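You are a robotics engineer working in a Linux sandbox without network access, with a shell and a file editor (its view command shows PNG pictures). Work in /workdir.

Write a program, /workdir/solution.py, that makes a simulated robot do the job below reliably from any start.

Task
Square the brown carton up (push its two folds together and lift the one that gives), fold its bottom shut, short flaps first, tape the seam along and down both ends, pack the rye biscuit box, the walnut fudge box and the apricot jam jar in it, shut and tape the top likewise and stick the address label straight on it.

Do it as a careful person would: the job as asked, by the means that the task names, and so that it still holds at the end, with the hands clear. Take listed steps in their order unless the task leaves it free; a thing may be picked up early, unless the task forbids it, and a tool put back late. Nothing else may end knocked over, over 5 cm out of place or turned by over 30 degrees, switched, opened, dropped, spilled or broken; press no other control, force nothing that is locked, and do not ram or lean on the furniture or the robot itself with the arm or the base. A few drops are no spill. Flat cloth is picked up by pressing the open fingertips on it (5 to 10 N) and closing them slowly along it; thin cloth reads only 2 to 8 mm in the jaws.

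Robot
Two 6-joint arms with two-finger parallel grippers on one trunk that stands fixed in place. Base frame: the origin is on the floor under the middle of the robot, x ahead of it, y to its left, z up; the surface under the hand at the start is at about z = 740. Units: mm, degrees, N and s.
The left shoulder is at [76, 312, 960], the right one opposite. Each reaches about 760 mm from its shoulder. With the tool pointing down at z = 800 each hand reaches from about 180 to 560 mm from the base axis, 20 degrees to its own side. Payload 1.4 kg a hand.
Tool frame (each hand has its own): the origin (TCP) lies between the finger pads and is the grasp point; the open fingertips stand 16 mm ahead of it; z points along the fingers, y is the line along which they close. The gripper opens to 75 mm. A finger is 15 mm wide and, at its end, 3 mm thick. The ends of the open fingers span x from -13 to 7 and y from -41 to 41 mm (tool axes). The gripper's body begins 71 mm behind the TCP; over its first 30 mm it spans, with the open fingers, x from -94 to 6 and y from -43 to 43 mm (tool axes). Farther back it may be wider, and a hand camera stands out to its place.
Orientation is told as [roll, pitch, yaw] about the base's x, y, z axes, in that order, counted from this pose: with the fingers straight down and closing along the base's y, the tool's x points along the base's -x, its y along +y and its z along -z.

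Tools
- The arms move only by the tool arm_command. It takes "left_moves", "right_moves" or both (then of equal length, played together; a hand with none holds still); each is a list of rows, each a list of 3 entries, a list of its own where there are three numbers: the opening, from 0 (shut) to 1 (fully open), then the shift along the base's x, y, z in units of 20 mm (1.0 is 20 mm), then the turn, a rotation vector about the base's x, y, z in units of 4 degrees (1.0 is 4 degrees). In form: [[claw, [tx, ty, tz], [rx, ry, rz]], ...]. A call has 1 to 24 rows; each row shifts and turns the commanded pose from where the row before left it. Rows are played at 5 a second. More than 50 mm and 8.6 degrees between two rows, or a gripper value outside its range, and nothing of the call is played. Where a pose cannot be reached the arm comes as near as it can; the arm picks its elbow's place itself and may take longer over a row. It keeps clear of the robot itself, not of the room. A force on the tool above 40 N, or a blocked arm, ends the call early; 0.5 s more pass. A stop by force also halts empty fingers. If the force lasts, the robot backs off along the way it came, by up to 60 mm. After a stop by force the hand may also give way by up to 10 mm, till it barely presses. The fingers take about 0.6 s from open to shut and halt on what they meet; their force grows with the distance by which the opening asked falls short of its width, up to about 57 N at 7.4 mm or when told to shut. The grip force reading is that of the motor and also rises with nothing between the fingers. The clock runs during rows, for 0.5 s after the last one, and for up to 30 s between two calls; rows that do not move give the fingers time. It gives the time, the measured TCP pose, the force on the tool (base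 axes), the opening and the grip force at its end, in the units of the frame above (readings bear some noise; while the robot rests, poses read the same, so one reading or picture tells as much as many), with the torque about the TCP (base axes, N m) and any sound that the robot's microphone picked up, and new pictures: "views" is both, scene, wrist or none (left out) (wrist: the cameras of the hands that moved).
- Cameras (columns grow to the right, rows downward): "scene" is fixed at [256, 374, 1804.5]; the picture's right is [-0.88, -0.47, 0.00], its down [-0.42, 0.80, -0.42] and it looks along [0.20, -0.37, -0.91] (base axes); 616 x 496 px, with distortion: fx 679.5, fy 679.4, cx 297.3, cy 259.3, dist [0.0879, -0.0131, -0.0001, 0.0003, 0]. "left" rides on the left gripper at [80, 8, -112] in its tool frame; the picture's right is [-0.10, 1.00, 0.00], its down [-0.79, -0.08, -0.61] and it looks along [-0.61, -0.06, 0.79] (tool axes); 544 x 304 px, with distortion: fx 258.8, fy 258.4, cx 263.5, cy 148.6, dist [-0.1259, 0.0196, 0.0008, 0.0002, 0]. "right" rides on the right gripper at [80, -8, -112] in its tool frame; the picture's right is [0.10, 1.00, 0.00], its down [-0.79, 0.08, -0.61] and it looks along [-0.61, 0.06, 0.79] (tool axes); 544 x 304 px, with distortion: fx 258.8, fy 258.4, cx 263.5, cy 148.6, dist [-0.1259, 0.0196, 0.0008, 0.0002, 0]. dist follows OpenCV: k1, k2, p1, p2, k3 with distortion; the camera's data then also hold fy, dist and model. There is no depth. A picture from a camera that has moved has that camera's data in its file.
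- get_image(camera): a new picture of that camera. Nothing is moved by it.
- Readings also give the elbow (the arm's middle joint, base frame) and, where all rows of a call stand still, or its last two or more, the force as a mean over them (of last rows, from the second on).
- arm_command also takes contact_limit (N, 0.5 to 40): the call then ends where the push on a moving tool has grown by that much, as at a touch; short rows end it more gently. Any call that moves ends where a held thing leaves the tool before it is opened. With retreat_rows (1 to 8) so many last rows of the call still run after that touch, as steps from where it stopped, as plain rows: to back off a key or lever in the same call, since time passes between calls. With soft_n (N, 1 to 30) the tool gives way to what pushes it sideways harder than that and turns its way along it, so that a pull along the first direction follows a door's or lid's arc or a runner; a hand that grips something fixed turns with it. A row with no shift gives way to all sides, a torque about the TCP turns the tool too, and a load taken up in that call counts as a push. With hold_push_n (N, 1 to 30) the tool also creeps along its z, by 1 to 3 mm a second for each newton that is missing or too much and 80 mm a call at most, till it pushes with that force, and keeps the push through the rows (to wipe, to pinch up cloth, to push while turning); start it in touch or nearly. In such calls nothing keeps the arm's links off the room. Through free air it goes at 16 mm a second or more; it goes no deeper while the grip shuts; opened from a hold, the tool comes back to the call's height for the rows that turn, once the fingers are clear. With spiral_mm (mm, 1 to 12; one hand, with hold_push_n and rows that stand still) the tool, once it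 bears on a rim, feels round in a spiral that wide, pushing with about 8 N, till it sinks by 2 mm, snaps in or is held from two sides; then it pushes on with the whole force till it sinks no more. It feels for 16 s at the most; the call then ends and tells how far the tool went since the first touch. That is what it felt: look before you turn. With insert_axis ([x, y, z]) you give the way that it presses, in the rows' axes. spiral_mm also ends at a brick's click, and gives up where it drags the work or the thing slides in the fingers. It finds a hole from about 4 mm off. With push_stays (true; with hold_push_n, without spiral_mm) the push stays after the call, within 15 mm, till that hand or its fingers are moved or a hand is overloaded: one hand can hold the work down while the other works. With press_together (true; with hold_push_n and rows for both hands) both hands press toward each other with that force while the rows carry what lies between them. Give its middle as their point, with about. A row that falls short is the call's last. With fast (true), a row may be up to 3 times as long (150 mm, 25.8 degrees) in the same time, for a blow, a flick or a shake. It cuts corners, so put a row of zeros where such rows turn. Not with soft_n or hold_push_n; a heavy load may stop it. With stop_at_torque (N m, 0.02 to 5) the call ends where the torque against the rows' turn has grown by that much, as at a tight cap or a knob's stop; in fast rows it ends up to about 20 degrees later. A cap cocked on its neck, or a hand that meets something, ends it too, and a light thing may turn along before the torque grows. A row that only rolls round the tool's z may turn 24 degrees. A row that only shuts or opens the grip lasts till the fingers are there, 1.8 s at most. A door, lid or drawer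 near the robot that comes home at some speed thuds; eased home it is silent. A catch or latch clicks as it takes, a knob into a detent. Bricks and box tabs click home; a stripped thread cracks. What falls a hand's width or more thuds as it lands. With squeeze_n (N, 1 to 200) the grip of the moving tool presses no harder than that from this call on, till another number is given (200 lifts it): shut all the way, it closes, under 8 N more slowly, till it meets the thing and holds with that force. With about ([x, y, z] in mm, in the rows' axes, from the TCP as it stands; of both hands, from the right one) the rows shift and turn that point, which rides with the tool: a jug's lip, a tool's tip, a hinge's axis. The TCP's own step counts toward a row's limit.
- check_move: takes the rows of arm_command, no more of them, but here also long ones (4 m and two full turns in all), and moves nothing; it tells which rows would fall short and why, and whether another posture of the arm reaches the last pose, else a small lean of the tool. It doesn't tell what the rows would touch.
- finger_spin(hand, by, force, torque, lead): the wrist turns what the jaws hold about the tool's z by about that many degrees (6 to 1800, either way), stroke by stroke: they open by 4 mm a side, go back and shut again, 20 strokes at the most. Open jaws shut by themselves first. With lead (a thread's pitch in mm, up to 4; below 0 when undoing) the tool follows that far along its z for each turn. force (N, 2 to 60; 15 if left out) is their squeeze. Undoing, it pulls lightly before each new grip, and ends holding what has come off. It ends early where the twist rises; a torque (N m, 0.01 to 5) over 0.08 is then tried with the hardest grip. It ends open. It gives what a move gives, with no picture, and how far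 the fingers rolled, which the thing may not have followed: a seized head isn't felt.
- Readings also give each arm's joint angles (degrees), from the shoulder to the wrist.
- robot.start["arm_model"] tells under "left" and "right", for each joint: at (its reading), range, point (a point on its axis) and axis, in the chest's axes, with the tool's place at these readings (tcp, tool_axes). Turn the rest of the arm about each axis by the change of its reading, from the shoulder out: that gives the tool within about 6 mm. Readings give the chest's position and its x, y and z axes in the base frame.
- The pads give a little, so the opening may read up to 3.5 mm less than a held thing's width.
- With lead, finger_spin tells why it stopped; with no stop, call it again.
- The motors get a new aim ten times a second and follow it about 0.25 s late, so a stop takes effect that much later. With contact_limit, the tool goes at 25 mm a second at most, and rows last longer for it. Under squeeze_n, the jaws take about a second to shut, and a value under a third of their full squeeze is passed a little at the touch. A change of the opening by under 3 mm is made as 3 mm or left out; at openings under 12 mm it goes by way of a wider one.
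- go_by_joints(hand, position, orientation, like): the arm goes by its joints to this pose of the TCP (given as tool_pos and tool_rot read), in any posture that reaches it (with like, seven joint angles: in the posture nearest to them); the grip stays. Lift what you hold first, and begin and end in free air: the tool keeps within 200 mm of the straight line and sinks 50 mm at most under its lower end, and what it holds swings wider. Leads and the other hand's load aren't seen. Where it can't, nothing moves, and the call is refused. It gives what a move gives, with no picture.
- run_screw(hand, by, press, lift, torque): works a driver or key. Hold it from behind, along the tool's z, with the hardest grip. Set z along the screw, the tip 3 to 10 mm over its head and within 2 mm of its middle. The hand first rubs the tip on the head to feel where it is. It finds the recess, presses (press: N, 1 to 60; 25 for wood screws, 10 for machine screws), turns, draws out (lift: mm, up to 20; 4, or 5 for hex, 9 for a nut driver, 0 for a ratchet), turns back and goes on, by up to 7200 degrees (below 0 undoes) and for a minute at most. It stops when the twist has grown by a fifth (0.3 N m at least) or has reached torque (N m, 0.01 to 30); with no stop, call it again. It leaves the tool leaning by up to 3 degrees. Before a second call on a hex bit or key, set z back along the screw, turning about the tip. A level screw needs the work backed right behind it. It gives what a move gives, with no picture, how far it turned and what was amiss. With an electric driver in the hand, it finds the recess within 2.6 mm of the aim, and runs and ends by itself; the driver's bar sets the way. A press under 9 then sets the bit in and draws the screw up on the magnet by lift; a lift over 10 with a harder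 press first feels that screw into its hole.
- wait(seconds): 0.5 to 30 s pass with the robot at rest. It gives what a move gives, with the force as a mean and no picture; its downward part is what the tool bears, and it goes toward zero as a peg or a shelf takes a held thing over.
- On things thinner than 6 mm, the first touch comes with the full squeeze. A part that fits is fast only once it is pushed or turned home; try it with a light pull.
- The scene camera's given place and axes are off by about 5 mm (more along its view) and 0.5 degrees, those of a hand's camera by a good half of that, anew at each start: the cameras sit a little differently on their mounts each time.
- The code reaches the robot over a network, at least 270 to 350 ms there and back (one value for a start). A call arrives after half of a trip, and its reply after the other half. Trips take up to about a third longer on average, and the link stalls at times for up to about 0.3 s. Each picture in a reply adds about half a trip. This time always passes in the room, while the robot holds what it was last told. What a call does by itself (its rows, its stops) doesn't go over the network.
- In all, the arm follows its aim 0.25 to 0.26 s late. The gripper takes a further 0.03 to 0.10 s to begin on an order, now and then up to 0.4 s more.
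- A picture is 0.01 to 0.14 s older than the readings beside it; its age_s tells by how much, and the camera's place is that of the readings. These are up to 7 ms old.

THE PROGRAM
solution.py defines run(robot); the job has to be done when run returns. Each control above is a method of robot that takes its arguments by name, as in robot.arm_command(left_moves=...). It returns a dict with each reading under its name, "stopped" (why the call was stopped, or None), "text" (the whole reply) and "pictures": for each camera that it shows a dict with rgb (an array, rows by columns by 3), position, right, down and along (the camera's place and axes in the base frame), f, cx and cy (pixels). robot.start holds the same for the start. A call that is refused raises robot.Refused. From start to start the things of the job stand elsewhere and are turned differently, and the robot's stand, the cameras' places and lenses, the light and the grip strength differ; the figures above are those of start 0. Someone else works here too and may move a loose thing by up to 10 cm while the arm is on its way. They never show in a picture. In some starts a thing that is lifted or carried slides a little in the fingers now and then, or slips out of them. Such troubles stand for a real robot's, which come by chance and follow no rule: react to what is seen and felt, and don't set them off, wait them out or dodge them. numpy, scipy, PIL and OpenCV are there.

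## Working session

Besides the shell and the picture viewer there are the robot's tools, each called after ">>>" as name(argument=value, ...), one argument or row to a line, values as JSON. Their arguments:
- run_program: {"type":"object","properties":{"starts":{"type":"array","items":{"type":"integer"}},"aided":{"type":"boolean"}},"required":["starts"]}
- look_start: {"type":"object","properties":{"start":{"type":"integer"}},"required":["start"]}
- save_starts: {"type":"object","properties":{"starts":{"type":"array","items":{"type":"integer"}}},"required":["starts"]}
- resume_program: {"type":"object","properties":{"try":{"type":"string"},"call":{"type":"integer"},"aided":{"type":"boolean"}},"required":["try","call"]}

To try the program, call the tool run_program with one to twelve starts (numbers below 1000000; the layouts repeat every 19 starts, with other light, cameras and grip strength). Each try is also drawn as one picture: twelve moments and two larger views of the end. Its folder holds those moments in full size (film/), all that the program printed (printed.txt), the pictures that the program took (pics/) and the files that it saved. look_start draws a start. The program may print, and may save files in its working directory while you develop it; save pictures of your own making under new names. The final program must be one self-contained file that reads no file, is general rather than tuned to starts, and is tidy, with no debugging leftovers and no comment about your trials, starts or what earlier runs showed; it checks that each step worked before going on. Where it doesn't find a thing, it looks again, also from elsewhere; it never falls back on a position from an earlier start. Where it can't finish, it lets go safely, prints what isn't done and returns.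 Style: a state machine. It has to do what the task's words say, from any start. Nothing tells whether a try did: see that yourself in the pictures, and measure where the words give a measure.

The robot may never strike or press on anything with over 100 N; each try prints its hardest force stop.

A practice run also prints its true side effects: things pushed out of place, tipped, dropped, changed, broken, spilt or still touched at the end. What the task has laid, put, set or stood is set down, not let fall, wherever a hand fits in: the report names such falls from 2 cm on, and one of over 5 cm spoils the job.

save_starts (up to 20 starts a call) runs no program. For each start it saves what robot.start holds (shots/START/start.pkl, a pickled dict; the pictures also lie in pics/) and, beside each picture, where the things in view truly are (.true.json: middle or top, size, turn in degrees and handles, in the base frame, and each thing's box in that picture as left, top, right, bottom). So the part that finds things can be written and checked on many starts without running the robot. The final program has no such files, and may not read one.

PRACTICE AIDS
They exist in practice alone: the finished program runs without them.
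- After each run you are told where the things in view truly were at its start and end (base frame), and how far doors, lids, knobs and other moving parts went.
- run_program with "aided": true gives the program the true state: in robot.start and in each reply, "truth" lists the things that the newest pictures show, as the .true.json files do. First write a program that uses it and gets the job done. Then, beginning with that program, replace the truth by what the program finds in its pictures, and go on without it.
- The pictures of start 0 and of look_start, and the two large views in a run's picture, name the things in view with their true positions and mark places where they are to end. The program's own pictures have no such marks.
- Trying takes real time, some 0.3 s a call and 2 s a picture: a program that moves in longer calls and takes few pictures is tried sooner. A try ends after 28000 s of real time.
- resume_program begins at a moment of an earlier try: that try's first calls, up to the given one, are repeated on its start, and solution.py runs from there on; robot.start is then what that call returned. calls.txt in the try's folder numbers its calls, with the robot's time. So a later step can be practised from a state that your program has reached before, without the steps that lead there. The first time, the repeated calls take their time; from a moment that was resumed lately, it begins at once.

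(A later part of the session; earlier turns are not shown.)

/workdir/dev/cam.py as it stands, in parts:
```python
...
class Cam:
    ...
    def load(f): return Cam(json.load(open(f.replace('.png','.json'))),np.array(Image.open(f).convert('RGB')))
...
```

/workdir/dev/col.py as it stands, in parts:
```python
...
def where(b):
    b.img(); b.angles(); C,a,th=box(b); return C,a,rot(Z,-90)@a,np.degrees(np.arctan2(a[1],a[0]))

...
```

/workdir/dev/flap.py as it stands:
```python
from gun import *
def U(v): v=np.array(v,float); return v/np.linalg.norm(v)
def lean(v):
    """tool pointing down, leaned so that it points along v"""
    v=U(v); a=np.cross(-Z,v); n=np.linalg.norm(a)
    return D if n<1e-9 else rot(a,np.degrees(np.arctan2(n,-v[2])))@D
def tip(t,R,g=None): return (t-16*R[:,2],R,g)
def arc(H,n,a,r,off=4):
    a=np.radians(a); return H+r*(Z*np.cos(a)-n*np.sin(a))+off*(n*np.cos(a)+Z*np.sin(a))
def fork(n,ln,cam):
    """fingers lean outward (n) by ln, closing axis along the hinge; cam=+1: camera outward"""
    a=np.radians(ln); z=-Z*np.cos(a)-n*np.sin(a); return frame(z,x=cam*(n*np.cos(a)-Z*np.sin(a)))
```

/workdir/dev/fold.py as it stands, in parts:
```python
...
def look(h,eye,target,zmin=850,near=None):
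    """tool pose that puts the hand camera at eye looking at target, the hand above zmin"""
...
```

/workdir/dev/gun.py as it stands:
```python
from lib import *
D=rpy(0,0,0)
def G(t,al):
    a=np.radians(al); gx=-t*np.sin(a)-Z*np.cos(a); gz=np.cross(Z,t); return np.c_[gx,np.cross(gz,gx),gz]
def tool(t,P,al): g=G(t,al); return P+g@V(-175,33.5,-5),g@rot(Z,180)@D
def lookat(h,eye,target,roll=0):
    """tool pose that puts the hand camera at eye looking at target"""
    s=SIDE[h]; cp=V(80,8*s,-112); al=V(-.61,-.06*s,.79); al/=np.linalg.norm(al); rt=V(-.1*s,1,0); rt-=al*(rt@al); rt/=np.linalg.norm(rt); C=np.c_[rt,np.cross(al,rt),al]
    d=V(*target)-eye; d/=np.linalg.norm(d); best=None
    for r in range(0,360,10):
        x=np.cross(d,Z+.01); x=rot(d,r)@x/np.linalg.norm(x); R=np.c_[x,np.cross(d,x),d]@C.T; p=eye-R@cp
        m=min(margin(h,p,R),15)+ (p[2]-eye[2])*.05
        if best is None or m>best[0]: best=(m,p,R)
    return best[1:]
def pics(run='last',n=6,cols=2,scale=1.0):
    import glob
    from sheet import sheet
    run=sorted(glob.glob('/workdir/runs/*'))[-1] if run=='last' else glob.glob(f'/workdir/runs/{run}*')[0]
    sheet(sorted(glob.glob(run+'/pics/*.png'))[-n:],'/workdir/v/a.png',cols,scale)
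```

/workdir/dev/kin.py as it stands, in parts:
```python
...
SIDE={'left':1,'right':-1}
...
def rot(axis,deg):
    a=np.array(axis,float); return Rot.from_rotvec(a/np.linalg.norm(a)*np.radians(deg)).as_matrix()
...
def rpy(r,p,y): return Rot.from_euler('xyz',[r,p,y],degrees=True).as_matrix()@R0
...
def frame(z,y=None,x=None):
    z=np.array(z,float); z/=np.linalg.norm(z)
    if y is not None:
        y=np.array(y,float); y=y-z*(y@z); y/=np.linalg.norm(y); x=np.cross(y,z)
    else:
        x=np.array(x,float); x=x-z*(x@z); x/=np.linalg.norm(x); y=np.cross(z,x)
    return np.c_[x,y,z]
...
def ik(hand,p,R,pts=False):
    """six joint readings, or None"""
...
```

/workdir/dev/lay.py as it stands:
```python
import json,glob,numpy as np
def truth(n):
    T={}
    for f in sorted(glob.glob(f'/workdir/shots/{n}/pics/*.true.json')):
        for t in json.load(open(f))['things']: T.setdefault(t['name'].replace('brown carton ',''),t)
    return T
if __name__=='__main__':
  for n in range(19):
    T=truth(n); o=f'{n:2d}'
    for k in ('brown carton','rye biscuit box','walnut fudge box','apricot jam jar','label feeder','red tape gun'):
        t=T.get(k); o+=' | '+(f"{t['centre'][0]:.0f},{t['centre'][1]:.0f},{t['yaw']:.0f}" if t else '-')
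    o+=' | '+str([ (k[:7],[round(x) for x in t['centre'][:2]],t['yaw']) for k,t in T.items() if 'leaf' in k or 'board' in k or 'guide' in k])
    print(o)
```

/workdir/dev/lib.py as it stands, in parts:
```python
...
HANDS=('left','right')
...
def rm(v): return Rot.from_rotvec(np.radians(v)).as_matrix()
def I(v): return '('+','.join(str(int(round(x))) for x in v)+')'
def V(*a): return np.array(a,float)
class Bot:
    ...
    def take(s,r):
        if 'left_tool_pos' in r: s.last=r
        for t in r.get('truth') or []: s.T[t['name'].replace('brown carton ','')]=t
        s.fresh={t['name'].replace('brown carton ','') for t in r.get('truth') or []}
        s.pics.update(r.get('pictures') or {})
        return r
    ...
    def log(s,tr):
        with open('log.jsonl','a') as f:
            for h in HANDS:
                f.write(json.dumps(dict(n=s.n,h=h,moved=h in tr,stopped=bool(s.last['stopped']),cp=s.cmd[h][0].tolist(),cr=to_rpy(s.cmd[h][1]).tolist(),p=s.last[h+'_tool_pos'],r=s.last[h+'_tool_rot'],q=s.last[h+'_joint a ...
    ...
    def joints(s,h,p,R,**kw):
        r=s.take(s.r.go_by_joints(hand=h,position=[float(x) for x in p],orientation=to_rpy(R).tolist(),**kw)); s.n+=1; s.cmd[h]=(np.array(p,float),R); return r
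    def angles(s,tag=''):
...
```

View /workdir/v/a.png

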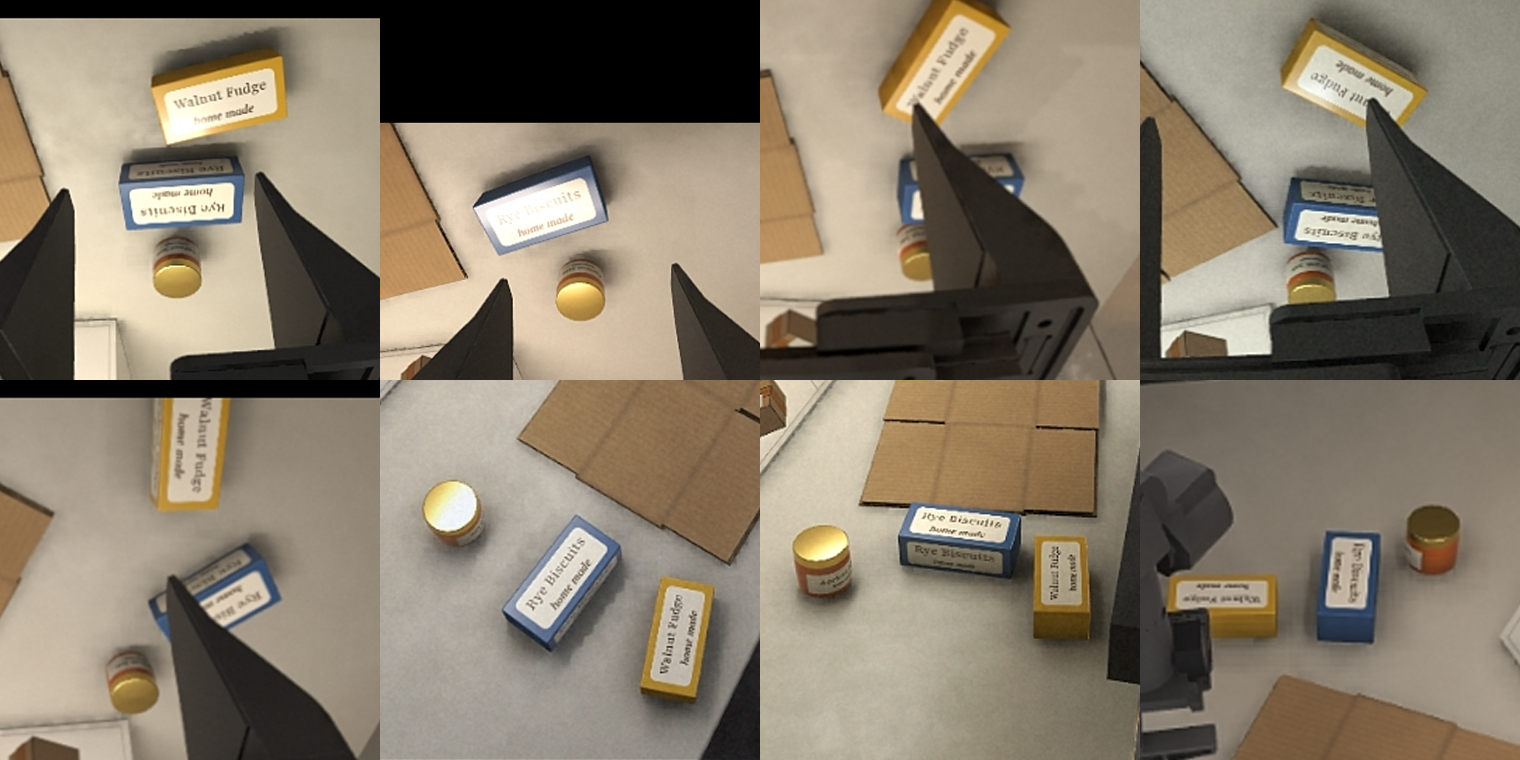

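```bash
cd /workdir/dev; cat > see.py <<'E'
import numpy as np, cv2
from scipy.ndimage import gaussian_filter1d
from lib import *
from flap import U
TABLE=740.
def ramp(x,a,b): return np.clip((x-a)/(b-a),0,1)
def block(mid,size,R=np.eye(3),stuff='robot'): return (np.asarray(mid,float),np.asarray(R,float),np.asarray(size,float)/2,stuff)
def drum(mid,r,h,stuff,R=np.eye(3)):
    return [block(mid,(2*r*.983,2*r*.263,h),R@RZ30[i],stuff) for i in range(6)]
RZ30=[rot(Z,30*i) for i in range(6)]
def rod(a,b,w,stuff='robot'):
    n=b-a; return block((a+b)/2,(w,w,np.linalg.norm(n)+w/2),frame(n,y=np.cross(n,Z)+1e-6),stuff)
def moved(blocks,p,R): return [(p+R@m,R@A,h,s) for m,A,h,s in blocks]
def stack(blocks): return [np.array([b[i] for b in blocks]) for i in range(3)]
def cast(eye,dirs,blocks):
    """first block that each ray meets (-1: none), its distance and the face's normal"""
    mid,A,half=stack(blocks)
    o=np.einsum('bi,bij->bj',eye-mid,A); d=np.einsum('ni,bij->nbj',dirs,A); d=np.where(np.abs(d)<1e-9,1e-9,d)
    near=-o/d-half/np.abs(d); far=-o/d+half/np.abs(d); t=near.max(2)
    t=np.where((t<far.min(2))&(t>0),t,np.inf); b=t.argmin(1); i=np.arange(len(dirs)); face=near[i,b].argmax(1)
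    return np.where(np.isfinite(t[i,b]),b,-1),t[i,b],A[b,:,face]
class View:
    def __init__(s,pic,white=None):
        s.eye=np.array(pic['position'],float); s.R=np.c_[pic['right'],pic['down'],pic['along']].astype(float)
        s.K=np.array([[pic['f'],0,pic['cx']],[0,pic.get('fy',pic['f']),pic['cy']],[0,0,1.]]); s.dist=np.array(pic.get('dist',[0]*5),float)
        s.rgb=np.asarray(pic['rgb']); s.h,s.w=s.rgb.shape[:2]; s.hide=[]
        f=cv2.GaussianBlur(s.rgb.astype(np.float32),(0,0),.8)+6; L=np.log(f)
        F=np.stack([np.log(f.mean(2)),L[...,0]-L[...,2],L[...,0]+L[...,2]-2*L[...,1]],-1)
        s.white=s.table_colour(F) if white is None else white; s.F=(F-s.white).astype(np.float32); s.maps={}
    def table_colour(s,F):
        g=np.mgrid[200:700:8,-600:600:8].reshape(2,-1).T; uv=s.project(np.c_[g,np.full(len(g),TABLE)]); uv=uv[s.inside(uv)].astype(int)
        v=F[uv[:,1],uv[:,0]] if len(uv)>300 else F.reshape(-1,3)
        v=v[(v[:,0]>np.percentile(v[:,0],90)-.6)&(v[:,0]<5.52)]
        v=v[v[:,1]<np.percentile(v[:,1],12)+.2]; return np.median(v,0)
    def inside(s,uv,m=1): return (uv[...,0]>m)&(uv[...,0]<s.w-1-m)&(uv[...,1]>m)&(uv[...,1]<s.h-1-m)
    def project(s,P):
        c=(np.asarray(P,float)-s.eye)@s.R; z=np.maximum(c[...,2],1e-3); x=c[...,0]/z; y=c[...,1]/z; r=np.minimum(x*x+y*y,3); k1,k2,p1,p2,k3=s.dist
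        k=1+r*(k1+r*(k2+r*k3))
        return np.stack([(x*k+2*p1*x*y+p2*(r+2*x*x))*s.K[0,0]+s.K[0,2],(y*k+2*p2*x*y+p1*(r+2*y*y))*s.K[1,1]+s.K[1,2]],-1)
    def ray(s,uv):
        uv=np.asarray(uv,float); n=cv2.undistortPointsIter(uv.reshape(-1,1,2),s.K,s.dist,None,None,(3,20,1e-7)).reshape(-1,2)
        d=np.c_[n,np.ones(len(n))]@s.R.T; return (d/np.linalg.norm(d,axis=1,keepdims=True)).reshape(uv.shape[:-1]+(3,))
    def at(s,uv,z):
        d=s.ray(uv); return s.eye+d*((z-s.eye[2])/d[...,2])[...,None]
    def like(s,stuff):
        """how much each pixel looks like that stuff, 0 to 1"""
        if stuff not in s.maps:
            L,a,b=np.moveaxis(s.F,-1,0); warm=ramp(a,.14,.28)
            s.maps[stuff]={'card':lambda:warm*ramp(a,1.25,1.0)*ramp(b,-.42,-.26)*ramp(b,.45,.25)*ramp(L,-2.4,-1.9),
                'blue':lambda:ramp(a,-.2,-.38)*ramp(L,-1.9,-1.5),
                'yellow':lambda:ramp(a,.3,.55)*ramp(b,-.2,-.36),
                'jar':lambda:np.maximum(warm*ramp(b,-.14,-.26),ramp(a,.55,.75)),
                'roll':lambda:ramp(a,.45,.7)*ramp(b,.55,.3),
                'red':lambda:ramp(a,.25,.45)*ramp(b,.25,.45),
                'dark':lambda:ramp(L,-.35,-.6)*ramp(a,.12,0),
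                'white':lambda:ramp(L,-.35,0)*ramp(a,.22,.1)}[stuff]().astype(np.float32)
        return s.maps[stuff]
    def read(s,im,uv):
        uv=uv.astype(np.float32); return cv2.remap(im,uv[...,0],uv[...,1],cv2.INTER_LINEAR,borderMode=cv2.BORDER_REPLICATE)
CORNERS=[(k,np.roll([0,i,j],k)) for k in range(3) for i in (1,-1) for j in (1,-1)]
def points(blocks,own,loc):
    mid,A,half=stack(blocks); return mid[own]+np.einsum('nij,nj->ni',A[own],loc*half[own])
def outline(view,blocks,step=7):
    """samples on the edges that the view shows: block, place on it, normal in the picture (outward), stuff outside"""
    own,loc,tan=[],[],[]
    for i,(mid,A,half,stuff) in enumerate(blocks):
        if stuff=='robot': continue
        scale=view.K[0,0]/max(np.linalg.norm(mid-view.eye),60)
        for k,c in CORNERS:
            n=min(int(2*half[k]*scale/step+.5),24)
            for t in (np.arange(n)+.5)/max(n,1)*2-1: own.append(i); loc.append(c+np.eye(3)[k]*t); tan.append(A[:,k])
    own,loc,tan=np.array(own),np.array(loc),np.array(tan); P=points(blocks,own,loc); uv=view.project(P)
    t=view.project(P+tan)-uv; size=np.linalg.norm(t,axis=1); depth=np.linalg.norm(P-view.eye,axis=1)
    keep=view.inside(uv,3)&((P-view.eye)@view.R[:,2]>.45*depth)&(size*depth/view.K[0,0]>.3)
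    own,loc,tan,P,uv,t,depth=own[keep],loc[keep],tan[keep],P[keep],uv[keep],t[keep]/size[keep,None],depth[keep]
    if not len(own): return own,loc,uv,[]
    n=t[:,::-1]*[1,-1]; everything=blocks+view.hide
    (a,ta,na),(b,tb,nb)=[cast(view.eye,view.ray(uv+s*.25*n),everything) for s in (-1,1)]
    flip=tb<ta; n[flip]*=-1; a,b,ta,tb=np.where(flip,b,a),np.where(flip,a,b),np.minimum(ta,tb),np.maximum(ta,tb)
    names=np.array([x[3] for x in everything]+[''])
    keep=((a==own)|(b==own))&(np.abs(ta-depth)<4)&(names[a]==names[own])&((tb-ta>3)|(np.abs((na*nb).sum(1))<.8)|(names[a]!=names[b]))
    return own[keep],loc[keep],n[keep],names[b][keep]
def evidence(view,uv,n,inner,outer,reach):
    """for each sample and each step of half a pixel along its normal: how much an edge of its kind shows there"""
    d=np.arange(-reach-3,reach+3.1,.5); t=n[:,::-1]*[1,-1]
    G=[uv[:,None]+d[None,:,None]*n[:,None]+k*t[:,None] for k in (-2,0,2)]
    def read(im): return sum(view.read(im,g) for g in G)/3
    F=read(view.F); g=F[:,8:-4]-F[:,4:-8]; g=np.sqrt((g**2*[1,1.5,.7]).sum(-1))
    peak=ramp(g/(cv2.dilate(g,np.ones((1,7),np.uint8))+1e-6),.75,1); E=peak*g*g/(g*g+.11**2)
    for stuff in set(inner):
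        m=read(view.like(stuff)); ins,out=np.maximum(m[:,1:-11],m[:,3:-9]),m[:,12:]; same=(outer==stuff)[:,None]
        E=np.where((inner==stuff)[:,None],E*np.where(same,.6*ins*np.maximum(out,.4),ins*(1-.8*out)),E)
    return E*view.inside(G[1][:,6:-6],2)
def fit(views,model,x,cov,tries=60,rounds=3,rng=np.random.default_rng(0),noise=2.5):
    """model(x) gives the blocks as each view has them; the most likely x near the given one, its covariance, and the share of edges found"""
    x0=np.array(x,float); x=x0.copy(); cov=np.diag(np.square(cov)) if np.ndim(cov)==1 else cov; Lc=np.linalg.cholesky(cov); k=len(x); u=np.zeros(k)
    for rnd in range(rounds):
        B=model(x); near=[model(x+.01*Lc[:,j]) for j in range(k)]; parts=[]
        for i,v in enumerate(views):
            own,loc,n,outer=outline(v,B[i])
            if len(own):
                uv=v.project(points(B[i],own,loc)); J=np.stack([((v.project(points(b[i],own,loc))-uv)*n).sum(1)*100 for b in near],1)
                parts.append((v,uv,n,np.array([b[3] for b in B[i]])[own],outer,J))
        if not parts: return x0,cov,0.,0
        J=np.vstack([p[5] for p in parts]); spread=np.percentile(np.linalg.norm(J,axis=1),80)
        reach=int(np.clip(2.5*spread,6,60)) if rnd==0 else int(np.clip(spread*.6/rnd,5,14))
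        E=np.vstack([evidence(*p[:5],reach) for p in parts]); d=np.arange(-reach,reach+.1,.5); rows=np.arange(len(E))
        H=u+np.vstack([np.zeros(k),rng.normal(size=(tries,k))*(1 if rnd==0 else .2/rnd)]); look=lambda T,e:T[rows,np.clip(np.rint((e+reach)*2).astype(int),0,len(d)-1)]*(np.abs(e)<=reach)
        for sigma in [s for s in (9,6,4,4,2.5,2.5,1.6,1.6,1,1,1) if s<=reach/2.5]:
            mass=gaussian_filter1d(E,2*sigma,axis=1,mode='constant')*sigma*2.5/1.2; shift=gaussian_filter1d(E*d,2*sigma,axis=1,mode='constant')*sigma*2.5/1.2/(mass+1e-6)
            e=(H-u)@J.T; m=look(mass,e); w=m/(m+.3)/(noise*max(sigma/2,1))**2
            A=np.einsum('hn,ni,nj->hij',w,J,J,optimize=True)+np.eye(k); H=H+np.linalg.solve(A,((w*(look(shift,e)-e))@J-H)[...,None])[...,0]
        m=look(mass,(H-u)@J.T); best=np.argmax(np.log(np.minimum(m,1)+.3).sum(1)/3-.5*(H*H).sum(1)); u=H[best]; x=x0+Lc@u
    found=m[best]>.3
    return x,Lc@np.linalg.inv(A[best])@Lc.T,found.mean(),len(found)
def draw(view,blocks,k=2,im=None,col=(0,255,0)):
    if im is None: im=cv2.resize(view.rgb,None,fx=k,fy=k,interpolation=cv2.INTER_CUBIC)
    own,loc,n,outer=outline(view,blocks,5)
    if len(own):
        for p in view.project(points(blocks,own,loc)): cv2.circle(im,tuple(int(x) for x in np.rint((p+.5)*k-.5)),1,col,-1)
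    return im
# models
def flat(x,y,t): return moved([block((75,0,10),(352,256,3.5),stuff='card'),block((75,0,2),(350,256,3.5),stuff='card')],V(x,y,TABLE),rot(Z,t))
def goods(name,x,y,t):
    b={'rye':[block((0,0,20),(115,55,40),stuff='blue')],'fudge':[block((0,0,18),(105,52,36),stuff='yellow')],'jar':drum((0,0,25),26.5,50,'jar')}[name]
    return moved(b,V(x,y,TABLE),rot(Z,t))
def feeder(x,y,t): return moved([block((0,0,37),(120,118,74),stuff='dark'),block((0,-30,75),(70,105,.4),stuff='white')],V(x,y,TABLE),rot(Z,t))
def gun(x,y,t): return moved(drum((38,8,31),54.5,50,'roll')+[block((-83,-17,29),(139,22,30),stuff='red')],V(x,y,TABLE),rot(Z,t))
def arm(h,p,R,g,pad=0,own=False):
    B=[block((-44,0,-82),(104+pad,96+pad,30+pad)),block((-44,0,-150),(66+pad,66+pad,120)),block((35,8*SIDE[h],-112),(120+pad,24+pad,26+pad))]
    for s in (1,-1):
        for z,x0 in ((8,-20),(-8,-38),(-24,-58),(-40,-80),(-60,-95)):
            th=3+(24-z)*.27; B.append(block(((x0+7)/2,s*(g*37.5+th/2),z),(7-x0+pad,th+pad,18+pad)))
    if own: return moved(B[:1]+B[3:],p,R)
    B=moved(B,p,R); r=ik(h,p,R,True)
    if r is not None: k=r[1]; B+=[rod(k['w'],k['j4'],76+pad),rod(k['j4'],k['el']+Z*15,80+pad),rod(k['el'],k['sh'],80+pad)]
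    return B
def loadpic(f):
    from PIL import Image
    d=json.load(open(f.replace('.png','.json'))); d['rgb']=np.array(Image.open(f).convert('RGB')); return d
def truthblocks(T):
    B=[]; q=lambda k:(*T[k]['centre'][:2],T[k]['yaw'])
    for k,f in (('brown carton',flat),('label feeder',feeder),('red tape gun',gun),('rye biscuit box',lambda *a:goods('rye',*a)),('walnut fudge box',lambda *a:goods('fudge',*a)),('apricot jam jar',lambda *a:goods('jar',*a))):
        if k in T: B+=f(*q(k))
    return B
def campose(view,B,prior):
    """error of the camera (true minus told): shift and turn about the eye"""
    def model(x): R=rm(-x[3:]); return [moved(B,view.eye-R@(view.eye+x[:3]),R)]
    x,c,s,n=fit([view],model,np.zeros(6),[prior[0]]*3+[prior[1]]*3); return x,np.sqrt(np.diag(c)),s,n,model(x)[0]
E
cat > t.py <<'E'
from see import *
from lay import truth
import glob,time
from PIL import Image
ims=[]
for n in range(19):
    S=pickle.load(open(f'/workdir/shots/{n}/start.pkl','rb')); T=truth(n); B=truthblocks(T); o=f'{n:2d}'; t0=time.time()
    st={h:(h,V(*S[h+'_tool_pos']),rpy(*S[h+'_tool_rot']),1) for h in HANDS}
    for k in ('scene','left','right'):
        v=View(S['pictures'][k]); v.hide=sum([arm(*st[h],4 if h==k else 16,h==k) for h in HANDS],[])
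        x,sd,s,m,Bf=campose(v,B,(5,.5) if k=='scene' else (6,2.5))
        if k=='scene':
            P=V(400,30,850); Pt=v.eye+rm(-x[3:])@(P-v.eye-x[:3]); o+=f' off{I(v.at(v.project(Pt),850)-P)} {s:.2f}/{m}'
        else:
            p=st[k][1]; o+=f' |{k[0]} tcp{I(v.eye+x[:3]+rm(x[3:])@(p-v.eye)-p)} {np.round(x[3:],1)} sd{sd[:3].max():.0f} {s:.2f}/{m}'
        if n in (2,11,14): ims.append(cv2.resize(draw(v,Bf),(616,496 if k=='scene' else 344),interpolation=cv2.INTER_AREA))
    print(o,'%.1fs'%(time.time()-t0))
Image.fromarray(np.hstack([np.vstack(ims[i:i+3]) for i in range(0,9,3)])).save('/workdir/v/a.png')
E
python3 t.py
```

```text
 0 off(0,8,0) 0.54/409 |l tcp(-1,3,3) [ 0.4 -2.5 -2.1] sd5 0.53/120 |r tcp(7,2,8) [ 0.2 -2.3 -2.3] sd2 0.44/274 0.4s
 1 off(-5,1,0) 0.81/90 |l tcp(7,3,2) [ 0.6 -1.8  1.9] sd5 0.65/95 |r tcp(3,2,-2) [ 0.4 -0.9 -0.4] sd3 0.54/207 0.2s
 2 off(-5,17,0) 0.51/365 |l tcp(0,-2,-1) [0.1 0.4 1.5] sd3 0.60/224 |r tcp(0,0,-1) [-1.6  1.7 -5.5] sd3 0.46/323 0.4s
 3 off(-1,11,0) 0.49/197 |l tcp(-1,-4,6) [-2.2 -2.5 -3.6] sd3 0.55/243 |r tcp(-4,-3,0) [ 0.2  1.6 -1.3] sd3 0.58/237 0.3s
 4 off(3,-2,0) 0.66/155 |l tcp(2,3,6) [ 1.3 -3.1  2.7] sd3 0.57/208 |r tcp(1,-5,2) [ 0.3  1.2 -1.1] sd3 0.49/297 0.3s
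 5 off(-10,-7,0) 0.50/306 |l tcp(-2,4,-1) [ 3.   1.4 -1.9] sd4 0.49/215 |r tcp(1,7,0) [ 1.7 -0.4  1.2] sd3 0.55/265 0.3s
 6 off(2,1,0) 0.48/195 |l tcp(-2,4,7) [ 2.6 -0.4 -3.4] sd3 0.55/344 |r tcp(-1,4,3) [ 1.  -1.5  0.7] sd3 0.48/278 0.4s
 7 off(11,-1,0) 0.46/192 |l tcp(2,1,2) [ 0.3  1.4 -5. ] sd3 0.60/240 |r tcp(5,-2,2) [-2.2 -0.3  0.2] sd2 0.54/271 0.3s
 8 off(1,2,0) 0.55/296 |l tcp(0,1,1) [ 2.5 -0.5 -1.5] sd4 0.48/158 |r tcp(8,3,-4) [-1.  -0.8  0.7] sd2 0.67/251 0.2s
 9 off(3,5,0) 0.55/326 |l tcp(-3,2,9) [-0.8 -2.4  2.4] sd3 0.50/336 |r tcp(-2,-7,0) [-2.7 -0.2 -0.4] sd3 0.43/303 0.3s
10 off(0,-4,0) 0.65/373 |l tcp(-4,10,-2) [ 2.7 -0.5 -1.3] sd5 0.41/118 |r tcp(3,10,3) [ 1.2 -0.3 -2.3] sd3 0.42/298 0.3s
11 off(3,12,0) 0.65/97 |l tcp(0,-4,10) [ 0.8 -0.3 -2.3] sd3 0.64/186 |r tcp(1,-10,-5) [-4.1  1.8 -0.5] sd4 0.43/179 0.3s
12 off(1,-2,0) 0.62/281 |l tcp(-1,0,-2) [-0.2  2.2 -0.3] sd3 0.35/314 |r tcp(0,-1,1) [-2.6 -0.3  1.4] sd4 0.48/178 0.3s
13 off(3,4,0) 0.50/121 |l tcp(-5,1,3) [ 2.   0.8 -3. ] sd4 0.58/158 |r tcp(4,-4,-5) [-0.8  0.  -2.2] sd4 0.45/146 0.2s
14 off(6,-16,0) 0.60/267 |l tcp(5,1,4) [ 1.5 -2.1 -0.1] sd5 0.56/144 |r tcp(0,1,4) [ 0.9 -0.5 -2.3] sd3 0.58/267 0.3s
15 off(4,-8,0) 0.49/83 |l tcp(-1,-6,1) [-1.6  0.2 -1.2] sd6 0.32/25 |r tcp(7,-1,4) [ 0.2 -2.  -1.3] sd5 0.57/96 0.1s
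16 off(-5,-8,0) 0.46/206 |l tcp(0,-1,-4) [-0.2  0.3  3.4] sd4 0.53/196 |r tcp(4,0,-3) [-1.6 -1.1  1.1] sd3 0.50/215 0.2s
17 off(0,-2,0) 0.67/211 |l tcp(-1,2,-1) [0.8 1.4 4.2] sd4 0.51/162 |r tcp(-3,2,3) [-0.8  1.9 -3.2] sd4 0.53/167 0.2s
18 off(6,-3,0) 0.52/236 |l tcp(0,0,-2) [-0.1  0.8  2.1] sd4 0.33/165 |r tcp(-4,-2,4) [ 0.2  1.9 -3.3] sd3 0.38/277 0.2s
```

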